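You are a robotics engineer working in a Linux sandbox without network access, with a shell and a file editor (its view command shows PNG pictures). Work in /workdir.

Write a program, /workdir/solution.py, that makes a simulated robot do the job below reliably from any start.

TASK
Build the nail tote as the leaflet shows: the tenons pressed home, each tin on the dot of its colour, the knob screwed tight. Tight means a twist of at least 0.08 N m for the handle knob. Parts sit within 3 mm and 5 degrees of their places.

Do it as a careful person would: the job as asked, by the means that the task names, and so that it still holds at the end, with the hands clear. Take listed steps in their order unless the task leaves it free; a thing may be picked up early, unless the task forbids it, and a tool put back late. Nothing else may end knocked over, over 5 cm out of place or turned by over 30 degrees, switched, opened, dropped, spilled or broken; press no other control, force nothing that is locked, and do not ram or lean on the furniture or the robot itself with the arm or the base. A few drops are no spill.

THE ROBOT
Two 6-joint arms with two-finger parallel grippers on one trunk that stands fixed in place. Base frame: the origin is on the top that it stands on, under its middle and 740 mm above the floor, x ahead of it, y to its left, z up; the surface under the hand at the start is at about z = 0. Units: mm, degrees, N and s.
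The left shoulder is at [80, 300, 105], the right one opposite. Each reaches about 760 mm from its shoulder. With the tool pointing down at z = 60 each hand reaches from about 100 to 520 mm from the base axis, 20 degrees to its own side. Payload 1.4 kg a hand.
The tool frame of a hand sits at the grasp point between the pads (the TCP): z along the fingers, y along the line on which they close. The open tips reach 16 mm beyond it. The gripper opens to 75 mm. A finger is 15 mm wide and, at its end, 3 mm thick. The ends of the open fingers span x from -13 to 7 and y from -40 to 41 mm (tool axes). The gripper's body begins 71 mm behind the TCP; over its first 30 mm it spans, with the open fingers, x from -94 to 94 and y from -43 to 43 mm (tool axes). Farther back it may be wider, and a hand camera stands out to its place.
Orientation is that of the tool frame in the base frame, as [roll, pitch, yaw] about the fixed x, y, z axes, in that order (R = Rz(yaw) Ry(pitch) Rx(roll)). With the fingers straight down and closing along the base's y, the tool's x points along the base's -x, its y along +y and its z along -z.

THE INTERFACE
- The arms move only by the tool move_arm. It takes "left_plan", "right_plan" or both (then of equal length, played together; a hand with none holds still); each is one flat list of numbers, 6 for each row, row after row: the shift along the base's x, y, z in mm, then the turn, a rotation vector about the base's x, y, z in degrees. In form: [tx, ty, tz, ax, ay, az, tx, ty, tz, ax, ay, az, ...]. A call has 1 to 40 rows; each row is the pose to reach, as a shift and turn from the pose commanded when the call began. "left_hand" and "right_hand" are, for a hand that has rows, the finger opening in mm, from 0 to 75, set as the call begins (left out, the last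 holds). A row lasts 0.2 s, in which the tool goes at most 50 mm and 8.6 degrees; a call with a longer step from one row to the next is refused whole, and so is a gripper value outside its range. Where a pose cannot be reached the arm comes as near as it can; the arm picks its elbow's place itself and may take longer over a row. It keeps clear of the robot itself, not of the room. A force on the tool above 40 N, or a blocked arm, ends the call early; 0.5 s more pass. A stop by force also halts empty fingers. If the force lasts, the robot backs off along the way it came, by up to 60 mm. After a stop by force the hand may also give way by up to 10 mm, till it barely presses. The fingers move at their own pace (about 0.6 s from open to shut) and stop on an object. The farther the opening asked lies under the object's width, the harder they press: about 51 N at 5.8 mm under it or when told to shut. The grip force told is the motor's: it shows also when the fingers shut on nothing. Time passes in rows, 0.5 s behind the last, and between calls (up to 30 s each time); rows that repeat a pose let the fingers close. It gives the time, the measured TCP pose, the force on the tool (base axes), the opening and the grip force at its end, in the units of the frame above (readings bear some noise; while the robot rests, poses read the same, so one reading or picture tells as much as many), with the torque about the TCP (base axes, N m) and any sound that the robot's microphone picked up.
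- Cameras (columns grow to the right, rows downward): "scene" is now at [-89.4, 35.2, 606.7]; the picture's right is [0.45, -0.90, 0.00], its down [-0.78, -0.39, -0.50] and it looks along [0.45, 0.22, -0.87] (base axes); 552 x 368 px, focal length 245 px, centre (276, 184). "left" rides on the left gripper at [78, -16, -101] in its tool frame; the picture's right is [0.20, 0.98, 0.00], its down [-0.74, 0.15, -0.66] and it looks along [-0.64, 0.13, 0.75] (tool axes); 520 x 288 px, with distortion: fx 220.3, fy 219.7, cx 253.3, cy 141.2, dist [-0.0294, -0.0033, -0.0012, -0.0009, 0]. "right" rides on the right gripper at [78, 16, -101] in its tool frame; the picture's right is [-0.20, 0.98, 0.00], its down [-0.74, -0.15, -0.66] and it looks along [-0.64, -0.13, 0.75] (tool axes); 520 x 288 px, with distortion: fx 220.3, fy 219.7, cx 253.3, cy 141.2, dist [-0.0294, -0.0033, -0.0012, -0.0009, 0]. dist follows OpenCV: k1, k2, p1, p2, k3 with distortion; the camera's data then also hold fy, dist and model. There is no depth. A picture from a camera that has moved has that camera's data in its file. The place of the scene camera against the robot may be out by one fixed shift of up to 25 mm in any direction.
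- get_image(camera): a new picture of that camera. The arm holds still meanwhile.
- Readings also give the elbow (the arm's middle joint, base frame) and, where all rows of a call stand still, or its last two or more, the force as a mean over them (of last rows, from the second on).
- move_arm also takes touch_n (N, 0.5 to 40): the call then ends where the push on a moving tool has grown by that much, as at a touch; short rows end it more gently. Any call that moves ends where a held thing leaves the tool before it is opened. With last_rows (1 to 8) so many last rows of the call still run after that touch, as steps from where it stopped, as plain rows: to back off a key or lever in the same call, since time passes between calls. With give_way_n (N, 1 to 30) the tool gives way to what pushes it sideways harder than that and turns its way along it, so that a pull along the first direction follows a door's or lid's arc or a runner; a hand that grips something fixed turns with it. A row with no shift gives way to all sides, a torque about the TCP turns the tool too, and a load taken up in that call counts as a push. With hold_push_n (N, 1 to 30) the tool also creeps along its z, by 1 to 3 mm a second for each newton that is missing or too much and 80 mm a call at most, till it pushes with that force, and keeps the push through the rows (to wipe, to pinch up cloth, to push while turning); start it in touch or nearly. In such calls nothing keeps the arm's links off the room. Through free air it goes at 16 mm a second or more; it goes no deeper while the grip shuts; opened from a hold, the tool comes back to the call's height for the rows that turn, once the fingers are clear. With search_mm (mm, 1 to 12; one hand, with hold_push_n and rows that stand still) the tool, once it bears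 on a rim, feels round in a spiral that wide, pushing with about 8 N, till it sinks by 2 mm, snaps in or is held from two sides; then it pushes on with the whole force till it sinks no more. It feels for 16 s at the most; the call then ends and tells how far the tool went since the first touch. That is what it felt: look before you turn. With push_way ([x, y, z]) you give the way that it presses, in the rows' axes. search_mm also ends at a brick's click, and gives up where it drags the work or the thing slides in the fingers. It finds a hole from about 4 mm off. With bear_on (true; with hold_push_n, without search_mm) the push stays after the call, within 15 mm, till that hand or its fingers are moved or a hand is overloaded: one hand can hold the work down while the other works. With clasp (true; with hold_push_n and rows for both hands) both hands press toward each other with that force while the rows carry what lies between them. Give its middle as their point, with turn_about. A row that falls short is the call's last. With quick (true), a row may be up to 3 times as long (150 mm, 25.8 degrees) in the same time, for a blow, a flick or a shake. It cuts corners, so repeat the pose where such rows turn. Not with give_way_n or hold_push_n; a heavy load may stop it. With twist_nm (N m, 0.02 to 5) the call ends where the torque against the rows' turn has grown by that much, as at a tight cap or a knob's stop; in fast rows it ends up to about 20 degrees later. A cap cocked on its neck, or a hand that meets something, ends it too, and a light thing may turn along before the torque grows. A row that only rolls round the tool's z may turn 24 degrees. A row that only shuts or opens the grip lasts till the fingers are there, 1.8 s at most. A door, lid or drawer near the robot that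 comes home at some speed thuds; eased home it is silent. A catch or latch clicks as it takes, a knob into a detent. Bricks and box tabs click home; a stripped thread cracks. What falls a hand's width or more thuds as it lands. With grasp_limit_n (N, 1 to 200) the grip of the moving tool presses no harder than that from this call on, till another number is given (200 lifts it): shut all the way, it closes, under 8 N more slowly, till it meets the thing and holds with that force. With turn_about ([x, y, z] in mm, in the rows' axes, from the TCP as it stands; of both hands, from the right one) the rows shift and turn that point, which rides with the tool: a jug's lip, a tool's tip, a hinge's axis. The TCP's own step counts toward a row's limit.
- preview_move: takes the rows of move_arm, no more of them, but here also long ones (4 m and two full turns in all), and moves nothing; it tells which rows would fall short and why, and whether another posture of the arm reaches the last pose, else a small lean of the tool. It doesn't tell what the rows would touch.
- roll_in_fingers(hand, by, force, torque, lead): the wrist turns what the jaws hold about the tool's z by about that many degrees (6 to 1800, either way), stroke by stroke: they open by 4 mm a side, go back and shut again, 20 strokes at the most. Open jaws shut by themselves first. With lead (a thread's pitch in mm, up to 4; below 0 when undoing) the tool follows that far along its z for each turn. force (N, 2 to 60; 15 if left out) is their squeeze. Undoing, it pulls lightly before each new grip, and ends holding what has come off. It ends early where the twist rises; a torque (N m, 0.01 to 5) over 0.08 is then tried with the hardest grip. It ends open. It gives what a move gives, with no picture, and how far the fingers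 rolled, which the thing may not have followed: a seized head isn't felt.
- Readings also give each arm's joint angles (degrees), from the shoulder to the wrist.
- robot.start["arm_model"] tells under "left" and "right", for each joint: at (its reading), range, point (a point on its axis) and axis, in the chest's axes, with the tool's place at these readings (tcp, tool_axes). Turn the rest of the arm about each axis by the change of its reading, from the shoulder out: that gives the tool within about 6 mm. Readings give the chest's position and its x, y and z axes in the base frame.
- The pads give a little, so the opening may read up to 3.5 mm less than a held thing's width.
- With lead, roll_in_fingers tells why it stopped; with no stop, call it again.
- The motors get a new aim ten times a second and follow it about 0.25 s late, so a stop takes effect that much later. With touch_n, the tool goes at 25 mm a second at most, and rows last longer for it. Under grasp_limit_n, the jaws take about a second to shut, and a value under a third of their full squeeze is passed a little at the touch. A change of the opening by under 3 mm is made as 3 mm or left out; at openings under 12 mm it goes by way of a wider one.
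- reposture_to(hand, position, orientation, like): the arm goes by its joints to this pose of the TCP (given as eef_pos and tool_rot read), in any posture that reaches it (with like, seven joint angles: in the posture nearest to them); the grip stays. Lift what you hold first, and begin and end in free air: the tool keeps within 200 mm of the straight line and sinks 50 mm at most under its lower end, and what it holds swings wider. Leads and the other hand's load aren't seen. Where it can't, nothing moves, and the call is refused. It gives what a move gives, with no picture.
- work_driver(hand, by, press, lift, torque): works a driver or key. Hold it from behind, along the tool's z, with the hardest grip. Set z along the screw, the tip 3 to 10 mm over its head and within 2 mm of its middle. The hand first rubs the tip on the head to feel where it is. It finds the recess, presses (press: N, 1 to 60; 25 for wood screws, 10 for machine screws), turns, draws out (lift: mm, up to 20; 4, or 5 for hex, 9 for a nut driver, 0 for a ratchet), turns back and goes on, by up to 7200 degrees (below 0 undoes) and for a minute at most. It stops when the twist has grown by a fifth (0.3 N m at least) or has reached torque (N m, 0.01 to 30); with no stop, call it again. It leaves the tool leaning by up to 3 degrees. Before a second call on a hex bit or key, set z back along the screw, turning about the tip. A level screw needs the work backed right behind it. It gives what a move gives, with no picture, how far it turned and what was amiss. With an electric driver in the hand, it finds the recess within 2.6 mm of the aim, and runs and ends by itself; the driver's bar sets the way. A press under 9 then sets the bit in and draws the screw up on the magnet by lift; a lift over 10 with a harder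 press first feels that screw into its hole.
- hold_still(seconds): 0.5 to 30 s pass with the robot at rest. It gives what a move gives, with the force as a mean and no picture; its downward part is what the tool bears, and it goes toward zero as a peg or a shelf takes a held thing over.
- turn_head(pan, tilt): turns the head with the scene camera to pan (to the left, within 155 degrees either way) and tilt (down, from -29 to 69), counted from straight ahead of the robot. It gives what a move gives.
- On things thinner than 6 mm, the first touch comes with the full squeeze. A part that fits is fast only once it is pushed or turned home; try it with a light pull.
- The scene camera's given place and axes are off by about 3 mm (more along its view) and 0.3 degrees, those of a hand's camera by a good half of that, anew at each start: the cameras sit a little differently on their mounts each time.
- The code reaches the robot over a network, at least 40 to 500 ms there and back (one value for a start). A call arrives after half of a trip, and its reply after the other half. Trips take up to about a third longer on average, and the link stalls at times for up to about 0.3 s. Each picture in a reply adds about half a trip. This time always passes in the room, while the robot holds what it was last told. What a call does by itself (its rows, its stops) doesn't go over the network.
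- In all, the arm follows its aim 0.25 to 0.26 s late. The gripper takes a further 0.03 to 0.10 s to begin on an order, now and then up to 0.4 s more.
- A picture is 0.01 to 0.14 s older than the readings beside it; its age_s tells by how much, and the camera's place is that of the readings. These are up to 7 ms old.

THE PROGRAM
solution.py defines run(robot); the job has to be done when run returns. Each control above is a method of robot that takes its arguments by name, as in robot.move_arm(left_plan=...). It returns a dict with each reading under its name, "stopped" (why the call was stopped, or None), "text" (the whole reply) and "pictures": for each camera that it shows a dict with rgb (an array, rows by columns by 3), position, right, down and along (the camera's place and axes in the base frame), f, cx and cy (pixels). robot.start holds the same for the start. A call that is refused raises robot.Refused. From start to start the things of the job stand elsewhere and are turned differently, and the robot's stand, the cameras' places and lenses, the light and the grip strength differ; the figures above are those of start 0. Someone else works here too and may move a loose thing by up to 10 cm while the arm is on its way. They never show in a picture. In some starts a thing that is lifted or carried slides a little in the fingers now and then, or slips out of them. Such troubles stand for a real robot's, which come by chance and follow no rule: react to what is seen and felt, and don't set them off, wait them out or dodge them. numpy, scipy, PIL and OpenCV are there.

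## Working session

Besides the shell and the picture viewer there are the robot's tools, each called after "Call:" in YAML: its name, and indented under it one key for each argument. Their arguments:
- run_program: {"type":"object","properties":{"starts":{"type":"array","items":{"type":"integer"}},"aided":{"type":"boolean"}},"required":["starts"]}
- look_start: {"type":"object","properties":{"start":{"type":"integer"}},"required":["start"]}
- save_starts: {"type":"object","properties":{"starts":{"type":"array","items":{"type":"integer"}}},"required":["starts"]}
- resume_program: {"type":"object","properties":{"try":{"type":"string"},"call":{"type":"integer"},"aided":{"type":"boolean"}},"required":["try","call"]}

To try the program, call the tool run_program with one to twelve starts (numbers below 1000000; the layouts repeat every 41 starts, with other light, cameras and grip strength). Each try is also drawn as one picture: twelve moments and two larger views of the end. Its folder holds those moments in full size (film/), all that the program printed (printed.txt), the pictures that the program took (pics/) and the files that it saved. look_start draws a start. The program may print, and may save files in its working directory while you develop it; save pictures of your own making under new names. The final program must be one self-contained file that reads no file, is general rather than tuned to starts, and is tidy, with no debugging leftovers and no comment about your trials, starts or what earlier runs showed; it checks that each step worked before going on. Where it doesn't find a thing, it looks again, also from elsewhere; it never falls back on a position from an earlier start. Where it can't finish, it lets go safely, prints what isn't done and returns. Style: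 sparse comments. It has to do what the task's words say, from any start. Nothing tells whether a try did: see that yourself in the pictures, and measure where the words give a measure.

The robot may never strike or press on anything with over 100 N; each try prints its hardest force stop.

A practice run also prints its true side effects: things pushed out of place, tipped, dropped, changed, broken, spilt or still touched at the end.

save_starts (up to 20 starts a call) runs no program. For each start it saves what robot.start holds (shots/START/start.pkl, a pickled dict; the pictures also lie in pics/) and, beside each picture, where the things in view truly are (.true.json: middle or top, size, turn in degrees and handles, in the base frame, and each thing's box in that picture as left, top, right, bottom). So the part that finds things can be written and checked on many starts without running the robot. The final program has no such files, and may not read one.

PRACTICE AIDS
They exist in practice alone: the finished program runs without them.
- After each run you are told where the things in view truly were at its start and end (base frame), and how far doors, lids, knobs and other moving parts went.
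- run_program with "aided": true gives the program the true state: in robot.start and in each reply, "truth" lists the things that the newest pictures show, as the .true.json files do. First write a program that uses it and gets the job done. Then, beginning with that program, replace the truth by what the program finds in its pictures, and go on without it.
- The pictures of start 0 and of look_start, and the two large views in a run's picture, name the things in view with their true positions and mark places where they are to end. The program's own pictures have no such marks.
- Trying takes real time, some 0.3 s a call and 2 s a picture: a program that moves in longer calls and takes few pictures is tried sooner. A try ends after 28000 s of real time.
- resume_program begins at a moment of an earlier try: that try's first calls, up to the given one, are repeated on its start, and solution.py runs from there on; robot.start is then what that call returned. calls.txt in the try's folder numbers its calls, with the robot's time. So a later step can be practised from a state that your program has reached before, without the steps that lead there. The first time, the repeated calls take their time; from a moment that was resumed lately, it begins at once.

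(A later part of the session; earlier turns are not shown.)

```bash
cd /workdir; cat dev/src/h_hands.py
```

```text
# ---------------------------------------------------------------- looking, picking up and putting down

TIPS = (0, 0, 16)
PADS = np.array([-1.5, 0, 9])
STILL, HALF_TURNS, TURNS = (pose(Rz(np.arange(0, 360, step))) for step in (360, 180, 15))
NOWHERE = shift(0, 0, -500)
LEANS = pose(Rx(np.arange(-36, 37, 12)))
LIKE_POSES = {"floor": STILL, "tin": TURNS, "knob": TURNS, "rod": LEANS}
THICK = {"cross": 8, "end": 12, "long": 8, "side": 8}


def raised(T, height):
    return shift(0, 0, height) @ T


class Grasp:
    """A tool pose in a thing's frame, the room beside each finger on taking and leaving, and the rise that frees them."""

    def __init__(self, R, at, width, room, rise, cost=0.0, upward=1.0):
        self.G, self.width, self.rise, self.cost, self.upward = pose(R, at), width, rise, cost, upward
        self.openings = tuple(min(width + 2 * gap, 75) for gap in room)

    def out(self, T, share=1.0):
        way = unit(self.upward * (UP - T[..., :3, 1] * T[..., 2:3, 1]) - T[..., :3, 2])
        return pose(T[..., :3, :3], T[..., :3, 3] + way * share * self.rise / np.maximum(way[..., 2:], 0.7))

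    def stages(self, poses, lift):
        """The tool poses on the way to and from a thing at each of these poses."""
        T = poses @ self.G
        return T, self.out(T, 0.5), self.out(T), raised(T, lift)


def overreach(tilt):
    """How far the fingertips reach below the middle of the pads."""
    return 7 * np.cos(np.radians(tilt)) + 6 * abs(np.sin(np.radians(tilt)))


def round_grasps(kind, tilts=(0, 10, 20, 30, 37, 42, -10, -20), room=11, yaw=0, aside=0):
    """Fingertips on the top of a tin or on the foot of the knob; steeply tilted ones take a tin by its middle."""
    out = []
    for tilt in tilts:
        R, height = down(yaw, tilt), overreach(tilt) + (43.5 if kind == "tin" else 3)
        if not -35 < tilt < 55:
            height = 36 if kind == "tin" else 10
        out.append(Grasp(R, UP * height - R @ (PADS + [aside, 0, 0]), 40 if kind == "tin" else 28, (room, 4.5), 30,
                         min(abs(tilt), 60) / 15 + (room < 8) + aside / 4))
    return out


def panel_grasps(kind):
    """Fingers on both faces, from above."""
    height, rise = {"cross": (35, 31), "end": (130, 48)}.get(kind, (39, 27))
    places = {"cross": (-20, 20, -40, 40, 46), "end": (0,), "long": (-50, -55, -60), "side": (-12, -6, 0, 8, -55, -70)}
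    return [Grasp(down(0, tilt), [x, 0, height], THICK[kind], (6.5, 6.5), rise, abs(tilt) / 12 + abs(x) / 20)
            for x in places[kind] for tilt in (0, 8, 15, 22, 30, 40, -8, -15)]


def edge_grasps(kind):
    """For a panel that has fallen over: fingers on two edges, from one face, or on both faces from below."""
    spans = {"cross": [(44, 20, 40), (17, 14, 52)], "end": [(68, 20, 40)],
             "long": [(78, 20, 40), (55, 20, 40), (10, 20, 40)], "side": [(x, 20, 40) for x in (109, 78, 55, 10)]}[kind]
    places = [(s * x, z, width, yaw, tilt) for x, z, width in spans for s in (1, -1) for yaw in (0, 180) for tilt in (0, 20, -15)]
    places += [(0, -10, 60, 270, tilt) for tilt in (0, 20) if kind in ("cross", "end")]
    out, half = [], THICK[kind] / 2
    for (x, z, width, yaw, tilt), spare, room in itertools.product(places, (-4, 1.2), (8, 4.5)):
        R = Rx(-90) @ down(yaw, tilt)
        cost = abs(tilt) / 10 + (spare > 0) + (room < 8) + (kind == "end") * abs(x) / 20
        out.append(Grasp(R, [x, overreach(tilt) + spare - half, z] - R @ PADS, width, (room, room), 26, cost, 0))
    return out + [Grasp(Rx(180) @ down(yaw, tilt), [spans[0][0], 0, 1], 2 * half, (6.5, 6.5), 30, 2, 0)
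                  for yaw in (0, 180) for tilt in (0, 20)]


def rod_grasps(*places, depth=6):
    """Fingers across the rod, at places given as (x, yaw), the best first."""
    return [Grasp(down(yaw, tilt), [x, 0, 0] - down(yaw, tilt) @ [-1.5, 0, depth], 16, (8, 8), 28, 2 * k + abs(tilt) / 15)
            for k, (x, yaw) in enumerate(places) for tilt in (0, 10, 20, 30, -10)]


def all_grasps(kind):
    if kind == "floor":
        return [Grasp(down(yaw, tilt), [0, 0, 7 + abs(tilt) / 8], 54, (2.5, 2.5), 20, abs(tilt) / 5)
                for yaw in (90, 270) for tilt in (0, 10, 20, -10)]
    if kind in THICK:
        return panel_grasps(kind) + edge_grasps(kind)
    if kind == "rod":
        return rod_grasps(*itertools.product((-20, -60, 25), (0, 180)), depth=10)
    grasps = round_grasps(kind, (0, 15, 30, 42, 50, 56, 62, 75, 90, 130, -15, -30, -42, -48, -70, -90, -130))
    for yaw, aside in itertools.product((0, 7.5), (0, 3.5)):
        grasps += round_grasps(kind, (0, 15, 30, 42, 50, -10, -20, -30), 5, yaw, aside)
    for yaw, tilt, room in itertools.product((90, 270), (0, 25), (8, 4.5)) if kind == "tin" else ():
        R = Ry(-90) @ down(yaw, tilt)
        grasps.append(Grasp(R, UP * TIN_HEIGHT / 2 - R @ (PADS + [0, 0, 4]), TIN_HEIGHT, (room, 4.5), 30, 4))
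    return grasps


class Plan:
    """Which hand takes a thing how, and which of the thing's like poses it has at the pick and at the goal."""

    def __init__(self, score=-np.inf, ease=-np.inf, side=None, grasp=None, turn_from=None, turn_to=None):
        self.score, self.ease, self.side, self.grasp = score, ease, side, grasp
        self.turn_from, self.turn_to = turn_from, turn_to


class Hands:
    def __init__(self, robot):
        self.rig, self.backdrop = Rig(robot), None
        self.world, self.plans, self.missing, self.hints, self.snaps = self.rig.world, {}, {}, [], 0

    def look(self, camera, *loose):
        """Takes a picture and fits to it the tote, the racked and held things, and these loose ones."""
        world = self.world
        names = [name for name in world.kind if world.parent[name] or name in ("floor", *loose)]
        surprises = [name for name in names if world.parent[name] in (None, *SIGN)]
        self.view = self.rig.view(camera)
        return world.observe(self.view, names, surprises)

    def look_both(self, side):
        """Looks from both hands. If what one holds does not match, it is sought anew between the pads."""
        world, name = self.world, self.world.load(side)
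        self.look(side)
        own = self.view
        if self.look(OTHER[side]).get(name, 0) > 0.35 or not name:
            return
        search, before = Search(world, name), world.value[name]
        for view in (own, self.view):
            search.add(view)
        T, score = search.in_hand()
        if score > max(0.15, search.score(world.where(name)[None], 1.0, 110)[0] + 0.08):
            world.put(name, inv(world.where(side)) @ T, np.zeros(6), side)
            world.doubt_in_hand(name, [2, 0.3, 2, 0.5, 2, 0.5])
            for view in (self.view, own):
                world.observe(view, [name])
            slid = offset(world.value[name] @ inv(before))
            print(">> slid", name, slid, round(score, 2))  #D
            if max(norm(slid[:3]), norm(slid[3:])) > 7:
                raise Trouble(f"the {name} has slid in the fingers")

    def inspect(self, side):
        """Has the other hand look at what this one holds."""
        world, name = self.world, self.world.load(side)
        if not self.rig.busy(OTHER[side]):
            keys = apply(world.where(name), SHAPES[world.kind[name]].corners * 0.6 + SHAPES[world.kind[name]].corners.mean(0) * 0.4)
            across = world.where(side)[:3, 1]
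            toward = unit(keys.mean(0) - arm_base(OTHER[side]))
            if self.watch(OTHER[side], keys, heading(toward + across * np.sign(across @ toward)), 40):
                self.look_both(side)

    def spot(self, view, names):
        """Looks for these things anywhere in a picture. Returns those that it has not found."""
        world, survey, missing = self.world, Survey(self.world, view), []
        for name in names:
            if name == "floor":
                T, match = survey.floor()
                if match > 0.45:
                    world.put(name, T, [12, 12, 0.1, 0.1, 0.1, 3], kind=name)
            elif name == "racks":
                T, match = survey.racks()
                if match > 0.35:
                    world.put(name, T, [12, 12, 0.1, 0.05, 0.05, 3])
                    for part, place in RACKED.items():
                        world.put(part, place, [1, 0.7, 0.3, 1.5, 0.1, 0.4], name, part.split()[0])
            else:
                T, match = survey.round_thing(name)
                if match > 0.55:
                    world.put(name, T, [10, 10, 0.1, 0.1, 0.1, 0], kind="tin" if name in DOTS else name)
            if match <= {"floor": 0.45, "racks": 0.35}.get(name, 0.55):
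                missing.append(name)
                self.hints.append((match, name, *T[:2, 3]))
            else:
                world.observe(view, list(RACKED) if name == "racks" else [name])
        return missing

    def find(self, *names):
        """Finds things from the head, and then from the hands, with the arms out of the way."""
        for side in SIGN:
            self.park(side)
        for pan in (15, -25, 50):
            self.rig.take(self.rig.robot.turn_head(pan=pan, tilt=60))
            names = self.spot(self.rig.view("scene"), names)
            if not names:
                return
        hints = [(x, y) for match, name, x, y in sorted(self.hints, reverse=True) if name in names and match > 0.25]
        for x, y in hints[:4] + [(x, y * s) for x, y in ((150, 100), (400, 100), (330, 300)) for s in (1, -1)]:
            side = "left" if y > 0 else "right"
            self.watch(side, [[x, y, 30]], heading([x, y, 0] - arm_base(side)), 10, 260)
            names = self.spot(self.rig.view(side), names)
            self.park(side)
            if not names:
                return
        raise Trouble("cannot find " + ", ".join(names))

    def hunt(self, name, near, seeds):
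        """Finds a thing that has fallen or been moved, however it lies: until two views in a row agree on it."""
        world, search = self.world, Search(self.world, name)
        world.put(name, NOWHERE, np.zeros(6))
        self.look("scene")
        search.add(self.view, self.backdrop if name in RACKED else None)
        search.strew(near)
        if name not in RACKED:
            survey = Survey(world, self.view)
            seeds = seeds + [(survey.floor() if name == "floor" else survey.round_thing(name))[0]]
        T, score = search.at_rest(np.array(seeds))
        sides = sorted((side for side in SIGN if not world.load(side)), key=lambda side: norm(arm_base(side) - T[:3, 3]))
        for (turn, tilt), side in itertools.product(((0, 10), (45, 30), (-45, 30), (0, 45), (70, 15), (-70, 15)), sides):
            world.lay(name, T, 4)
            middle = apply(T, search.shape.corners.mean(0))
            likely = score > (0.3 if len(search.views) == 1 else 0.12)
            key = middle if likely else near * [1, 1, 0]
            if self.watch(side, [key], heading(key - arm_base(side)) + turn, tilt, 230 if likely else 300):
                self.look(side, *(other for other in self.loose() if other != name))
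                search.add(self.view)
                seeds = seeds + [T]
                T, score = search.at_rest(np.array(seeds))
                world.lay(name, T, 3)
                share = world.observe(self.view, [name]).get(name, 0)
                self.park(side)
                moved = norm(apply(T, search.shape.corners.mean(0)) - middle)
                print("  hunt", name, side, NPIC[0], round(score, 2), round(share, 2), round(moved, 1), offset(T))  #D
                if len(search.views) > 2 and score > 0.12 and moved < 6 and share > 0.35:
                    return
        raise Lost(name)

    def loose(self):
        return [name for name in self.world.kind if not self.world.parent[name] and name not in ("floor", *self.missing)]

    def park(self, side):
        if self.world.load(side):
            raise Blocked(f"the {side} hand is busy")
        if not self.rig.parked(side):
            self.rig.go(side, PARKED[side])

    def go(self, side, T, **options):
        try:
            self.rig.go(side, T, **options)
        except Blocked:
            self.park(OTHER[side])
            self.rig.go(side, T, **options)

    def viewpoint(self, room, keys, yaw, tilt, distance):
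        world, side = self.world, room.side
        mount, best = world.mount[side], (np.inf, None)
        ray = mount[:3, :3] @ unit(np.array([0, -0.3, 1]))
        balls, solids = Room.arm_balls(world, OTHER[side]), world.solids()
        options = itertools.product(range(-90, 91, 15), range(-45, 31, 15), (1, 1.25, 1.55, 1.9))
        for cost, turn, lean, scale in sorted((abs(a) / 20 + abs(b) / 15 + 4 * (c - 1), a, b, c) for a, b, c in options):
            if cost > best[0]:
                break
            R = down(yaw + turn, tilt + lean)
            eye = keys.mean(0) - R @ ray * distance * scale
            T = pose(R, eye - R @ mount[:3, 3])
            if room.ease(T) > 14:
                way = unit(keys - eye)
                hidden = (norm(np.cross(way[:, None], balls[:, :3] - eye)) < balls[:, 3]).any(1)
                for _, solid, frame in solids:
                    hidden |= solid.hides(apply(inv(frame), eye), apply(inv(frame), keys - 12 * way))
                best = min(best, (cost + 10 * hidden.mean(), T), key=lambda b: b[0])
        return best[1]

    def watch(self, side, keys, yaw, tilt=35, distance=200.0, later=()):
        """Brings a hand's camera to where it sees these points, clear of the other tool's later poses."""
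        for berth in (22, 45, 75):
            room = Room(self.world, side, 75, later=later, berth=berth)
            T = self.viewpoint(room, np.array(keys, float), yaw, tilt, distance)
            if T is not None:
                with contextlib.suppress(Blocked):
                    self.rig.go(side, T, 75)
                    return True
        return False

    def grasp_room(self, name, side, opening):
        return Room(self.world, side, opening, (name, OTHER[side]), False, sight=name in DOTS)

    def plan(self, name, grasps, turns_from, goal, turns_to, lift, sides=("right", "left")):
        """The best way to take a thing from where it is to the goal, lifting it by so much at both."""
        world, best = self.world, Plan()
        ends = list(zip((world.where(name) @ turns_from, goal @ turns_to), lift))
        if world.parent[name] in SIGN:
            sides, ends[0], turns_from = [world.parent[name]], (goal @ turns_to, 0), turns_to
            grasps = [self.present_grasp(name)]
        for side in sides:
            room_for = functools.cache(functools.partial(self.grasp_room, name, side))
            for grasp in sorted(grasps, key=lambda g: g.cost):
                cost, found = grasp.cost + sides.index(side), []
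                for (poses, height), opening in zip(ends, grasp.openings):
                    if min([20] + [score for score, _, _ in found]) - cost > best.score:
                        room = room_for(opening)
                        ease = room.ease(*grasp.stages(poses, height))
                        score = np.minimum(ease, 12) + 2 * np.minimum(ease, 4)
                        score -= abs(room.joints(poses @ grasp.G)[:, 4:] - [90, 0]) @ [0.02, 0.01]
                        found.append((score.max(), ease[score.argmax()], score.argmax()))
                if len(found) == 2 and min(found)[0] - cost > best.score:
                    (_, ease_from, i), (_, ease_to, j) = found
                    best = Plan(min(found)[0] - cost, min(ease_from, ease_to), side, grasp, turns_from[i], turns_to[j])
        return best

    def present_grasp(self, name):
        grasp = self.plans[self.world.parent[name]].grasp
        grasp.G = inv(self.world.value[name])
        return grasp

    def usable(self, name, side, grasps, T, turns, lift):
        """Plans for all ways in which this hand can get at a thing that has the pose T."""
        room_for = functools.cache(functools.partial(self.grasp_room, name, side))
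        return [Plan(min(ease, 10) - grasp.cost, ease, side, grasp, turn) for grasp in grasps
                for ease, turn in zip(room_for(grasp.openings[0]).ease(*grasp.stages(T @ turns, lift)), turns) if ease > 1]

    def plan_hand_over(self, name, goal, lift):
        """The best way for one hand to hold a panel out to the other, which takes it to the goal or else hands it back."""
        world, kind, plans = self.world, self.world.kind[name], [Plan()]

        def turned(plans):
            return [Plan(plan.score, plan.ease, plan.side, plan.grasp, turn) for plan in plans for turn in HALF_TURNS]

        takes = {side: turned(self.usable(name, side, panel_grasps(kind), goal, HALF_TURNS, lift)) for side in SIGN}
        gives = {side: [Plan(10, 10, side, self.present_grasp(name), np.eye(4))] if world.load(side) == name else
                 self.usable(name, side, all_grasps(kind), world.where(name), HALF_TURNS, 50)
                 for side in ([world.parent[name]] if world.parent[name] in SIGN else SIGN)}
        plans += [self.meeting(name, gives[side], takes[OTHER[side]]) for side in gives]
        for side in gives if max(plan.ease for plan in plans) < 1 else ():
            for _, grasps in itertools.groupby(edge_grasps(kind), lambda grasp: grasp.width):
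                there = self.meeting(name, gives[side], turned([Plan(-g.cost, 10, OTHER[side], g) for g in grasps]))
                if there.ease >= 1 and self.meeting(name, turned([there.next]), takes[side]).ease >= 1:
                    plans.append(there)
        return max(plans, key=lambda plan: (plan.ease >= 1, plan.score))

    def meeting(self, name, gives, takes, n=30000):
        """Tries many poses in the air, with any two of these plans. Returns the giver's, with the pose and the taker's."""
        if not gives or not takes:
            return Plan()
        world, random = self.world, np.random.default_rng(int(self.world.P.trace() * 1000))
        turns = Rz(random.uniform(0, 360, n)) @ Rx(np.degrees(np.arccos(random.uniform(-1, 1, n)))) @ Rz(random.uniform(0, 360, n))
        poses = pose(turns, random.uniform([150, -180, 110], [420, 120, 300], (n, 3)))
        score, parties = -poses[:, 2, 3] / 80, []
        for plans in (gives, takes):
            k = random.integers(len(plans), size=n)
            room = self.grasp_room(name, plans[0].side, max(plan.grasp.openings[0] for plan in plans))
            tools = poses @ np.array([plan.turn_from @ plan.grasp.G for plan in plans])[k]
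            score += np.array([plan.score for plan in plans])[k] + np.minimum(room.slack(room.joints(tools)), 15)
            parties.append((plans, k, room, tools))
        score += np.minimum(norm(parties[0][3][:, :3, 3] - parties[1][3][:, :3, 3]), 120) / 8
        best = Plan()
        for i in np.argsort(-score)[:150]:
            (A, a), (B, b) = (Room.balls(room.side, np.eye(4), room.hand, room.joints(tools[i]) - room.zero)
                              for _, _, room, tools in parties)
            P = apply(poses[i], SHAPES[world.kind[name]].bulk)
            eases = [(norm(A[:, None] - B) - a[:, None] - b).min() - Room.BERTH, parties[0][2].spare(P).min() - 30, P[:, 2].min() - 30]
            eases += [room.ease(tools[i], plans[k[i]].grasp.out(tools[i], 1.5)) - 8 for plans, k, room, tools in parties]
            give, take = (plans[k[i]] for plans, k, _, _ in parties)
            total = score[i] + 2 * min(*eases, 14)
            if total > best.score:
                best = Plan(total, min(*eases, give.ease, take.ease), give.side, give.grasp, give.turn_from, give.turn_from)
                best.meeting, best.next = poses[i], Plan(0, take.ease, take.side, take.grasp, inv(give.turn_from) @ take.turn_from)
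        return best

    def hand_over(self, name, plan):
        world, giver = self.world, plan.side
        print("  hand over", name, giver, round(plan.ease, 1), offset(plan.grasp.G), offset(plan.meeting), offset(plan.next.grasp.G))  #D
        self.pick(name, plan, 50)
        self.go(giver, plan.meeting @ plan.turn_to @ inv(world.value[name]))
        self.inspect(giver)
        self.take(name, plan.next)
        self.release(giver)
        self.park(giver)

    def take(self, name, plan):
        """Brings the fingers round a thing, by sight, and shuts them."""
        world, rig, side, grasp = self.world, self.rig, plan.side, plan.grasp
        if world.parent[name] == side:
            return
        if plan.ease < 0:
            raise Lost(name) if name in self.loose() else Blocked(f"no hand can get at the {name}")
        self.plans[side] = plan

        def tool(share=0.0):
            return grasp.out(world.where(name) @ plan.turn_from @ grasp.G, share)

        self.go(side, tool(1.2), opening=grasp.openings[0])
        for _ in range(4):
            share = self.look(side, name).get(name, 0)
            if name in ROUND and world.upright(name):
                if share < 0.5 and not Survey(world, self.view).shows(name):
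                    raise Lost(name)
            elif not world.parent[name] and share < (0.35 if name == "floor" else 0.15):
                raise Lost(name)
            rig.line(side, tool(0.75), 8)
            self.look(side, name)
            rig.settle(side, tool(0.75), 1.0, TIPS, (1, 1, 0.2, 0.5, 0.5, 0.5), 3)
            a = rig.miss(side, tool(), TIPS)  #D
            rig.line(side, tool(), 8)
            b = rig.miss(side, tool(), TIPS)  #D
            rig.settle(side, tool(), 1.5, TIPS, (1, 1, 1, 0.3, 0.3, 0.3), 2)
            print("  pick", name, side, a[:3], b[:3], rig.miss(side, tool(), TIPS)[:3], round(plan.ease, 1))  #D
            if abs(rig.miss(side, tool(), TIPS)[2]) < 4:
                break
            rig.line(side, tool(1.2), 10)
        else:
            fixed = world.parent[name] in ("floor", *SIGN)
            raise Trouble(f"the fingers do not get round the {name}") if fixed else Lost(name)
        if not -4 < rig.grip(side, 0) - grasp.width < 2.5:
            self.release(side)
            raise Trouble(f"the fingers have missed the {name}") if world.parent[name] in SIGN else Lost(name)
        error = offset(inv(world.where(side)) @ tool())
        world.put(name, nudge(error * [1, 0, 1, 0, 1, 0]) @ inv(grasp.G), np.zeros(6), side)
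        world.doubt_in_hand(name, [0.8, 0.25, 0.8, 0.4, 0.8, 0.4])

    def pick(self, name, plan, lift):
        """Takes a thing and lifts it by so much; one that is held already is only lifted clear."""
        world, side = self.world, plan.side
        if world.parent[name] == side:
            room, heights = Room(world, side), np.arange(0, 71, 5)
            gaps = room.gaps(room.joints(np.array([raised(world.where(side), h) for h in heights])))
            lift = heights[np.minimum(np.min(gaps, 0), 8).argmax()]
        self.take(name, plan)
        self.rig.line(side, raised(world.where(side), lift), 14)

    def release(self, side):
        rig, plan = self.rig, self.plans[side]
        rig.relax(side)
        rig.grip(side, plan.grasp.openings[1])
        rig.line(side, plan.grasp.out(self.world.where(side)), 14)

    def put_down(self, name, plan, goal, lift):
        """Sets a held thing down on the table."""
        world, rig, side, rest = self.world, self.rig, plan.side, goal @ plan.turn_to

        def tool(height):
            return raised(rest, height) @ inv(world.value[name])

        self.go(side, tool(lift))
        if world.kind[name] in THICK or abs(plan.grasp.G[2, 2]) < 0.8:
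            self.inspect(side)
        self.look(side)
        rig.line(side, tool(5), 14)
        if world.kind[name] in THICK:
            rig.settle(side, tool(5), 0.8, world.value[name][:3, 3], (0.05, 0.05, 0.2, 1, 1, 0.1))
        rig.line(side, tool(-2), 4)
        rig.relax(side)
        T = world.where(name)
        print("  put", name, offset(inv(rest) @ T))  #D
        turn = pose(Rz(vrot(T[:3, :3] @ rest[:3, :3].T)[2]), [*T[:2, 3], rest[2, 3]])
        world.put(name, turn @ pose(rest[:3, :3]), [0.1] * 6)
        world.unsettle(name, 2.0)
        self.release(side)
        self.look(side, name)

    def free_spots(self, name, reserved, rest):
        """Places on the table, clear of all things and of the reserved floor pose, each with the turns that fit there."""
        room, kind = Room(self.world, "left", without=(name, "right")), self.world.kind[name]

        def spare(P):
            return np.minimum(room.spare(P), SHAPES["floor"].distance(apply(inv(reserved), P)) - 10)

        spots = np.array([[x, y, 10] for x in range(60, 501, 20) for y in range(-320, 321, 20)], float)
        gaps = spare(spots)
        home = [240, -150] if name in ROUND else self.world.where(name)[:2, 3] * 0.5 + [130, 0]
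        turns = TURNS @ RESTS[kind][rest]
        if rest:
            turns = np.r_[turns, turns @ HALF_TURNS[1]]
        for k in [k for k in np.argsort(norm(spots[:, :2] - home) - 4 * np.minimum(gaps, 80)) if gaps[k] > 42][:150:3]:
            spot = shift(*spots[k, :2], 0)
            P = SHAPES[kind].bulk @ back_turn(turns[:, :3, :3]) + (spot @ turns)[:, None, :3, 3]
            fits = spare(P.reshape(-1, 3)).reshape(len(turns), -1).min(1) > 15
            if fits.any():
                yield spot, turns[fits]

    def move_aside(self, name, reserved, planner=None, need=8, rest=0):
        """Takes a thing to a free spot; with a planner, to one from which that finds a plan of such ease."""
        world, kind, start, parent = self.world, self.world.kind[name], self.world.value[name], self.world.parent[name]
        like, here = LIKE_POSES.get(kind, HALF_TURNS), world.where(name)
        grasps = all_grasps(kind)
        if parent not in SIGN:
            usable = [plan.grasp for side in SIGN for plan in self.usable(name, side, grasps, here, like, 65)]
            grasps = [grasp for grasp in grasps if grasp in usable]
        for spot, turns in self.free_spots(name, reserved, rest) if grasps else ():
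            while len(turns):
                plan = self.plan(name, grasps, like, spot, turns, (65, 65))
                if plan.ease < 1:
                    break
                world.value[name], world.parent[name] = spot @ plan.turn_to, None
                good = planner is None or planner().ease > need
                world.value[name], world.parent[name] = start, parent
                if good:
                    print("  aside", name, plan.side, round(plan.ease, 1), offset(plan.grasp.G), offset(spot @ plan.turn_to))  #D
                    self.pick(name, plan, 65)
                    self.put_down(name, plan, spot, 65)
                    return True
                turns = [T for T in turns if min(norm(offset(inv(T) @ plan.turn_to @ L)[3:]) for L in like) > 40]
                turns = np.array(turns)
        return False

    def make_handy(self, name, planner, need=6):
        """Where no hand can well take a thing to its goal, stands it somewhere better, if need be lying in between."""
        world, kind, floor = self.world, self.world.kind[name], self.world.where("floor")

        def standing():
            spot = shift(*world.where(name)[:2, 3], 0)
            return self.plan(name, all_grasps(kind), LIKE_POSES.get(kind, HALF_TURNS), spot, TURNS @ RESTS[kind][0], (65, 65))

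        if planner().ease >= (0 if world.parent[name] in SIGN else need) or self.move_aside(name, floor, planner, need + 2):
            return
        if not world.upright(name) and len(RESTS[kind]) > 1 and self.move_aside(name, floor, standing, 4, 1):
            self.move_aside(name, floor, planner, need + 2)
        if planner().ease < 0:
            self.move_aside(name, floor, planner, 1)
```

```bash
cd /workdir; cat dev/src/i_job.py dev/src/k_run.py
```

```text
# ---------------------------------------------------------------- the job

SEATS = {"cross 1": pose(Rz(90), [-CROSS_X, 0, 0]), "cross 2": pose(Rz(90), [CROSS_X, 0, 0]),
         "end 1": pose(Rz(90), [END_X, 0, 0]), "end 2": pose(Rz(90), [-END_X, 0, 0]),
         "long": np.eye(4), "side 1": shift(0, SIDE_Y, 0), "side 2": shift(0, -SIDE_Y, 0)}
MOUTH = {"cross": 12, "end": 12, "long": 40, "side": 40}
LOWEST = {"cross": 0, "end": 0, "long": 13, "side": 0}


class Job(Hands):
    def work_place(self):
        """A pose for the floor that both arms work well at, clear of the racks and of as many tins as can be."""
        world, floor = self.world, SHAPES["floor"]
        room = Room(world, "left", without=("right", "floor", *self.loose()))
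        places = [pose(Rz(-90), [x, y, FLOOR_TOP]) for x in range(225, 271, 5) for y in range(45, 101, 5)]
        return min(places, key=lambda T: 30 * max(0, 22 - room.spare(apply(T, floor.bulk)).min())
                   + 25 * len(self.in_the_way(T)) + norm(T[:2, 3] - [250, 70]))

    def in_the_way(self, T):
        floor = SHAPES["floor"]
        return [name for name in self.loose() if floor.distance(apply(inv(T), self.world.where(name)[:3, 3])) < 42]

    def set_floor(self):
        world, place = self.world, self.work_place()
        error = offset(inv(place) @ world.where("floor"))
        if not world.parent["floor"] and norm(error[:3]) < 12 and norm(error[3:]) < 5:
            return
        for name in [world.load(side) for side in SIGN if world.load(side) not in (None, "floor")] + self.in_the_way(place):
            if not self.move_aside(name, place):
                raise Trouble(f"the {name} is in the floor's way")

        def planner():
            return self.plan("floor", all_grasps("floor"), STILL, place, STILL, (75, 75))

        if planner().ease < 1:
            self.move_aside("floor", NOWHERE, planner, 3)
        plan = planner()
        self.pick("floor", plan, 75)
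        self.put_down("floor", plan, place, 75)

    def plan_tin(self, name):
        goal = self.world.where("floor") @ shift(*DOTS[name], 0)
        if self.world.parent[name] == "floor":
            return self.plan(name, round_grasps("tin", room=5.5), TURNS, goal, TURNS, (0, 0))
        return self.plan(name, round_grasps("tin"), TURNS, goal, TURNS, (65, 68))

    def set_tin(self, name):
        if self.world.parent[name] != "floor":
            self.place_tin(name)

    def place_tin(self, name, bias=(0, 0)):
        """Carries a tin to its dot, or shifts it there within its compartment."""
        world, rig = self.world, self.rig
        if world.parent[name] != "floor":
            self.make_handy(name, lambda: self.plan_tin(name))
        plan = self.plan_tin(name)
        side, seat = plan.side, shift(*np.subtract(DOTS[name], bias), 0) @ plan.turn_to
        print("  tin", side, round(plan.ease, 1), plan.grasp.cost * 15)  #D
        if world.parent[name] == "floor":
            self.pick(name, plan, 4)
        else:
            self.pick(name, plan, 65)
            self.go(side, self.tool_for(name, raised(seat, 68)))
            self.lower_tin(name, side, seat)
        for _ in range(4):
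            self.look(side)
            foot = world.value[name][:3, 3]
            if rig.settle(side, self.tool_for(name, raised(seat, 1.5)), 1.0, foot, (1, 1, 0.35, 0.3, 0.3, 0.02), 3):
                break
        b = offset(inv(seat) @ self.in_tote(name))  #D
        world.put(name, shift(*self.in_tote(name)[:2, 3], 0), [1.5, 1.5, 0.1, 0.1, 0.1, 0], "floor")
        self.release(side)
        self.look(side)
        print("  set", b, world.value[name][:2, 3] - DOTS[name])  #D

    def lower_tin(self, name, side, seat):
        """Lowers a tin between the dividers; where one holds it up, it is set right again."""
        world, rig = self.world, self.rig
        self.look(side)
        for tried in range(5):
            rig.line(side, self.tool_for(name, raised(seat, 47)), 8)
            self.look(side)
            foot = world.value[name][:3, 3]
            rig.settle(side, self.tool_for(name, raised(seat, 46)), 1.2, foot, (1, 1, 0.2, 0.5, 0.5, 0.1), 3)
            rig.line(side, self.tool_for(name, raised(seat, 26)), 6)
            if self.in_tote(name)[2, 3] < 33:
                rig.line(side, self.tool_for(name, raised(seat, 6)), 8)
                self.look(side)
                return rig.line(side, self.tool_for(name, raised(seat, 1.5)), 4)
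            print("  held up", offset(inv(seat) @ self.in_tote(name)))  #D
            world.unsettle(name, 2.0)
            if tried % 2:
                rig.line(side, self.tool_for(name, raised(seat, 68)), 12)
                self.inspect(side)
        raise Trouble(f"the {name} tin is held up")

    def check_tins(self):
        """Looks at all tins from both hands, and shifts those that are off their dots."""
        bias = dict.fromkeys(DOTS, 0.0)
        for again, limit in enumerate((1.7, 2.0, 2.3, 2.6)):
            self.measure_tins()
            wrong = [name for name in DOTS if norm(self.off_dot(name)) > limit]
            if not wrong:
                return
            for name in wrong:
                bias[name] += 0.6 * bool(again) * self.off_dot(name).clip(-3, 3)
                self.place_tin(name, bias[name])
        raise Trouble("not all tins are on their dots")

    def measure_tins(self):
        world = self.world
        for name in DOTS:
            self.set_tin(name)
            world.doubt(name, [1.5, 1.5, 0, 0, 0, 0])
        for side in SIGN:
            self.park(OTHER[side])
            for x in (-30, 30):
                lids = [[x + dx, y, TIN_HEIGHT] for dx in (-32, 32) for y in (-29, 29)]
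                self.watch(side, apply(world.where("floor"), lids), -x * SIGN[side] - 30 * SIGN[side], 20, 190)
                self.look(side)
        print("  tins", *[world.value[name][:2, 3] - DOTS[name] for name in DOTS])  #D

    def off_dot(self, name):
        return self.in_tote(name)[:2, 3] - DOTS[name]

    def panel_goal(self, name):
        """Where the fingers let a panel go, and how far above that it has to be brought."""
        kind = self.world.kind[name]
        return raised(self.world.where("floor") @ SEATS[name], LOWEST[kind]), MOUTH[kind] + 12 - LOWEST[kind]

    def plan_panel(self, name):
        goal, lift = self.panel_goal(name)
        return self.plan(name, panel_grasps(self.world.kind[name]), HALF_TURNS, goal, HALF_TURNS, (30, lift), ("left", "right"))

    def right_panel(self, name):
        """For a panel that no hand can take to its place as it lies: one hand passes it to the other."""
        floor = self.world.where("floor")

        def planner():
            return self.plan_hand_over(name, *self.panel_goal(name))

        plan = planner()
        if plan.ease < 1 and self.move_aside(name, floor, planner, 3, rest=1):
            plan = planner()
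        if plan.ease >= 1:
            self.hand_over(name, plan)
        elif not self.move_aside(name, floor, lambda: self.plan_panel(name), 2) and name in self.loose():
            raise Lost(name)

    def tool_for(self, name, T):
        """The tool pose that brings a held thing to a pose in the tote's frame."""
        return self.world.where("floor") @ T @ inv(self.world.value[name])

    def in_tote(self, name):
        return inv(self.world.where("floor")) @ self.world.where(name)

    def fit_panel(self, name):
        world, tenon = self.world, MOUTH[self.world.kind[name]] < 20
        if world.parent[name] != "floor":
            self.snaps = self.rig.snaps
            self.insert_panel(name)
        if tenon or self.lift_of(name) > 1.5:
            self.press_home(name)
        if tenon and self.rig.snaps == self.snaps:
            raise Trouble(f"the tenon of the {name} does not snap home")
        if not tenon and self.lift_of(name) > 2.5:
            raise Trouble(f"the {name} does not go down")
        seat = max(SEATS[name] @ HALF_TURNS, key=lambda T: T[:, 0] @ world.value[name][:, 0])
        world.put(name, seat, [0.2, 0.2, 0.3, 0.4, 0.2, 0.3], "floor")

    def lift_of(self, name):
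        """How far the higher end of a board stands above its seat."""
        return apply(self.in_tote(name), [[-60, 0, 0], [60, 0, 0]])[:, 2].max()

    def insert_panel(self, name):
        world = self.world
        for _ in range(2):
            if self.plan_panel(name).ease < 0:
                self.right_panel(name)
        kind, plan = world.kind[name], self.plan_panel(name)
        if plan.ease < 0:
            raise Blocked(f"no hand can bring the {name} to its place")
        side, seat, mouth = plan.side, SEATS[name] @ plan.turn_to, MOUTH[kind]
        self.pick(name, plan, 30 if world.parent[name] else 50)
        self.go(side, self.tool_for(name, raised(seat, mouth + 22) @ pose(Rz(35 * (kind == "long")))))
        keys = apply(world.where("floor") @ seat, [[x, 0, mouth - 8] for x in (-60, -30, 0, 30, 60)])
        later = [self.tool_for(name, raised(seat, height)) for height in (mouth + 5, 0)]
        self.watch(OTHER[side], keys, (75 if mouth < 20 else 45) * SIGN[side], later=later)
        world.unsettle(name, 1.0)
        self.look_both(side)
        if not (self.enter_tenon if mouth < 20 else self.enter_notches)(name, side, seat):
            raise Trouble(f"the {name} does not go in")
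        left = 0 if mouth < 20 else max(self.in_tote(name)[2, 3], 0) / 2
        world.put(name, raised(seat, left), [0.2, 0.2, 0.8 + left, 0.4, 0.4 + left / 4, 0.3], "floor")
        self.release(plan.side)
        world.unsettle("floor", 1.5)
        self.look_both(side)
        print("  lift", self.lift_of(name))  #D

    def enter_tenon(self, name, side, seat):
        """Dips one corner of the tenon into the slot, pushes it into the slot's corner and rights the panel."""
        world, rig, half = self.world, self.rig, THICK[self.world.kind[name]] / 2
        room = Room(world, side, without=(name, "floor"), loaded=False)

        def tipped(signs, along, across, height, nod, lean):
            corner = np.array([30, half, -12]) * signs
            T = pose(Ry(nod * signs[0]) @ Rx(-lean * signs[1]), np.array([30 - along, half - across, height]) * signs)
            return self.tool_for(name, seat @ T @ shift(*-corner))

        inset = 1 + 0.45 * half
        stages = [(0, (4, inset, 4, 6, 8), (0, 0, 0)), (3, (4, inset, -0.8, 6, 8), (0, 0, -2)),
                  (3, (4, 0, -2, 6, 8), (0, 2.6, -2)), (4, (4, 0, -2.5, 6, 0), (0, 1, -1)),
                  (3, (0, 0, -3, 6, 0), (1.3, 0, -0.5)), (5, (0, 0, -8, 0, 0), (1.3, 0, -3)),
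                  (3, (0, 0, -11, 0, 0), (0, 0, -4))]
        grip = inv(world.value[name])[0, 3]
        corners = sorted((-min(room.ease(tipped((a, b, 1), *stages[0][1])), 8) - a * grip / 30, (a, b, 1))
                         for a in (1, -1) for b in (1, -1))
        corners = [signs for cost, signs in corners if cost < 0] or [corners[0][1]]
        for _, signs in zip(range(7), itertools.cycle(corners)):
            corner = np.array([30, half, -12]) * signs
            rig.line(side, tipped(signs, 4, inset, 7, 6, 8), 12)
            self.look_both(side)
            tip = apply(world.value[name], corner)
            rig.settle(side, tipped(signs, *stages[0][1]), 1.3, tip, (0.7, 0.7, 0.5, 0.5, 0.5, 1), 3)
            axes = (world.where("floor") @ seat)[:3, :3] * signs
            log = []  #D
            for k, ((_, a, push_a), (rows, b, push_b)) in enumerate(zip(stages, stages[1:])):
                shares = (np.arange(rows) + 1)[:, None] / rows
                rig.guide(side, [tipped(signs, *v) for v in a + shares * np.subtract(b, a)],
                          (push_a + shares * np.subtract(push_b, push_a)) @ axes.T, tip)
                depth = -apply(self.in_tote(name), corner)[2]
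                log.append(depth)  #D
                if k == 2 and depth < 1.5:
                    break
            rig.relax(side)
            print("  tenon", signs, np.array(log), offset(inv(seat) @ self.in_tote(name)))  #D
            _, across, height = (inv(seat) @ self.in_tote(name))[:3, 3]
            if height < 5.5 and abs(across) < 13:
                return True
            rig.line(side, raised(world.where(side), 8 + max(depth, 0)), 8)
            world.unsettle("floor", 1.5)
            world.unsettle(name, 1.0)
        return False

    def enter_notches(self, name, side, seat):
        """Lowers a board into its notches; where it is held up, it is set right again and wriggled."""
        world, rig, lowest = self.world, self.rig, LOWEST[self.world.kind[name]]
        hover = 44
        for _ in range(7):
            rig.line(side, self.tool_for(name, raised(seat, hover)), 10)
            self.look_both(side)
            middle = world.value[name][:3, 3]
            rig.settle(side, self.tool_for(name, raised(seat, hover)), 0.8, middle, (1, 1, 0.2, 0.5, 0.5, 1.5), 4)
            log = [offset(inv(seat) @ self.in_tote(name))]  #D
            for goal in (33, 13, -2):
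                if max(goal, lowest - 2) < hover - 4:
                    rig.line(side, self.tool_for(name, raised(seat, max(goal, lowest - 2))), 6)
                    if self.in_tote(name)[2, 3] > max(goal, lowest - 2) + 4:
                        break
            height = self.in_tote(name)[2, 3]
            print("  notch", log[0], offset(inv(seat) @ self.in_tote(name)))  #D
            if height < lowest + 3.5:
                return True
            hover = height + 4
            world.unsettle("floor", 0.7)
            world.unsettle(name, 1.0)
        return False

    def press_home(self, name):
        """Presses on the middle of a panel's top edge; with a tenon, until that snaps."""
        world, rig, tall = self.world, self.rig, self.world.kind[name] == "end"
        opening, tenon = 6 if tall else 24, MOUTH[world.kind[name]] < 20
        grasps = [Grasp(down(yaw, tilt), UP * (154 if tall else 40) - 16 * down(yaw, tilt)[:, 2], opening, (0, 0),
                        14, tilt / 10) for yaw in (range(0, 360, 15) if tall else (90, 270)) for tilt in (0, 10, 20, 30)]
        plan = self.plan(name, grasps, STILL, world.where(name), STILL, (14, 14), ("left", "right"))
        side = plan.side
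        self.go(side, raised(world.where(name) @ plan.grasp.G, 15 if tenon else 25), opening=opening)
        if self.look(side).get(name, 1) < 0.12 and tenon and rig.snaps == self.snaps:
            raise Lost(name)
        T = world.where(name) @ plan.grasp.G
        rig.settle(side, raised(T, 15), 1.2, TIPS, tries=3)
        rig.line(side, raised(T, -3 - world.value[name][2, 3]), 8)
        for force in (12, 17, 22, 27, 32) if tenon else (8,):
            rig.press(side, -force * UP, TIPS, 3)
            if rig.snaps > self.snaps:
                break
        rig.relax(side)
        rig.line(side, raised(T, 15), 12)
        print("  press", name, force, rig.snaps - self.snaps)  #D
        if not tenon:
            world.value[name][2, 3] = 0
            world.doubt(name, [0, 0, 3, 0, 1, 0])
            self.look_both(side)


# ---------------------------------------------------------------- the whole job

class Build(Handle):
    def get_bearings(self):
        """Finds everything, and from several views of it the errors of both arms."""
        world, rig, pictures = self.world, self.rig, self.rig.robot.start["pictures"]
        for side in SIGN:
            world.observe_fingers(rig.view(side, pictures[side], False))
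        rig.anchor()
        self.spot(rig.view("scene", pictures["scene"]), ["floor", "racks", *ROUND])
        self.find("floor", "racks", *ROUND)
        self.look_round()
        rig.take(rig.robot.turn_head(pan=10, tilt=60))
        self.look("scene", *ROUND)
        self.backdrop = self.view, {name: inv(world.eye(self.view)) @ world.where(name) for name in world.kind}

    def look_round(self, sides=tuple(SIGN)):
        """Shows each hand's camera the floor, until it has plainly matched in two views."""
        world = self.world
        for side in sides:
            matched = 0
            for view in VIEWS[side]:
                if matched < 2 and self.watch(side, [world.where("floor")[:3, 3]], *view):
                    picture, kept = self.rig.view(side), (dict(world.value), world.P)
                    if world.observe(picture, list(world.kind)).get("floor", 0) > 0.55:
                        Survey(world, picture)
                        matched += 1
                    else:
                        world.value, world.P = kept
            self.park(side)
            if not matched:
                raise Trouble(f"the {side} camera does not make out the floor")

    def mislay(self, name):
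        """Takes note that a thing is not where it was thought to be."""
        world = self.world
        if name not in self.missing:
            print(">> LOST", name, world.parent[name], "t", self.rig.reply["clock"], offset(world.where(name)))  #D
            seats = [world.where("floor") @ SEATS[name]] if name in SEATS else []
            racked = [world.where("racks") @ RACKED[name]] if name in RACKED else []
            self.missing[name] = world.where(name)[:3, 3], [world.where(name), *seats, *racked]
            world.put(name, NOWHERE, np.zeros(6))

    def free_hands(self):
        """Hands that carry nothing let go of what they grip and get out of the way."""
        world, rig = self.world, self.rig
        if self.knob_started and world.load("left") == "rod":
            self.leave_rod()
        for side in ("right", "left"):
            if not world.load(side):
                if side == "right" and self.knob_started and norm(rig.miss(side, self.knob_at(0, 0), self.knob_face())[:3]) < 25:
                    self.leave_knob()
                elif rig.busy(side):
                    self.release(side)
                self.park(side)

    def recover(self):
        """After a trouble: looks at what the hands hold and at all loose things, and finds what is missing."""
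        world = self.world
        self.free_hands()
        if "floor" not in self.missing:
            if self.look("scene").get("floor", 0) < 0.35 and not world.parent["floor"]:
                world.unsettle("floor", 12.0)
                self.look("scene")
            survey = Survey(world, self.view)
            for name in self.loose():
                if name in ROUND and world.upright(name) and not survey.hidden(name) and not survey.shows(name):
                    self.mislay(name)
        for name, (near, seeds) in list(self.missing.items()):
            self.hunt(name, near, seeds)
            del self.missing[name]
            report(self, name)  #D

    def steps(self):
        yield "finding the parts", self.get_bearings
        yield "floor", self.set_floor
        for name in SEATS:
            yield name, functools.partial(self.fit_panel, name)
        for name in DOTS:
            yield name + " tin", functools.partial(self.set_tin, name)
        yield "tins on their dots", self.check_tins
        yield "rod", self.fit_rod
        yield "knob", self.fit_knob

    def attempt(self, step, tries=12):
        for tried in range(tries):
            try:
                if tried and self.backdrop:
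                    self.recover()
                return step()
            except (Trouble, self.rig.robot.Refused) as trouble:
                print("  TROUBLE", str(trouble)[:70], NPIC[0], [(t.name, t.lineno) for t in traceback.extract_tb(trouble.__traceback__)][1:5])  #D
                if isinstance(trouble, Lost):
                    self.mislay(trouble.name)
                if tried == tries - 1:
                    raise

    def withdraw(self):
        """Lets go safely: what a hand holds is stood on the table or lowered onto what is under it."""
        world, rig = self.world, self.rig
        for side in ("right", "left"):
            name = world.load(side)
                if name and name != "floor" and not self.in_line(name):
                    self.move_aside(name, world.where("floor"))
                if world.load(side) and not self.in_line(name):
                    height = apply(world.where(name), SHAPES[world.kind[name]].bulk)[:, 2].min()
                    rig.line(side, raised(world.where(side), -height), 5, touch_n=6)
                if world.load(side):
                    world.put(name, world.where(name), np.ones(6))
                    self.release(side)
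            self.free_hands()


VIEWS = {"left": ((-40, 10, 230), (0, 30, 200), (-20, 20, 280), (-60, 30, 200), (10, 10, 240)),
         "right": ((75, 35, 260), (45, 20, 220), (60, 25, 300), (30, 35, 220), (80, 20, 230))}


def run(robot):
    job = Build(robot)
    steps = list(job.steps())
    try:
        while steps:
            job.attempt(steps[0][1])
            steps.pop(0)
    except Exception as trouble:
        print(f"Stopped: {trouble}. Not done:", ", ".join(label for label, _ in steps))
    job.withdraw()
```

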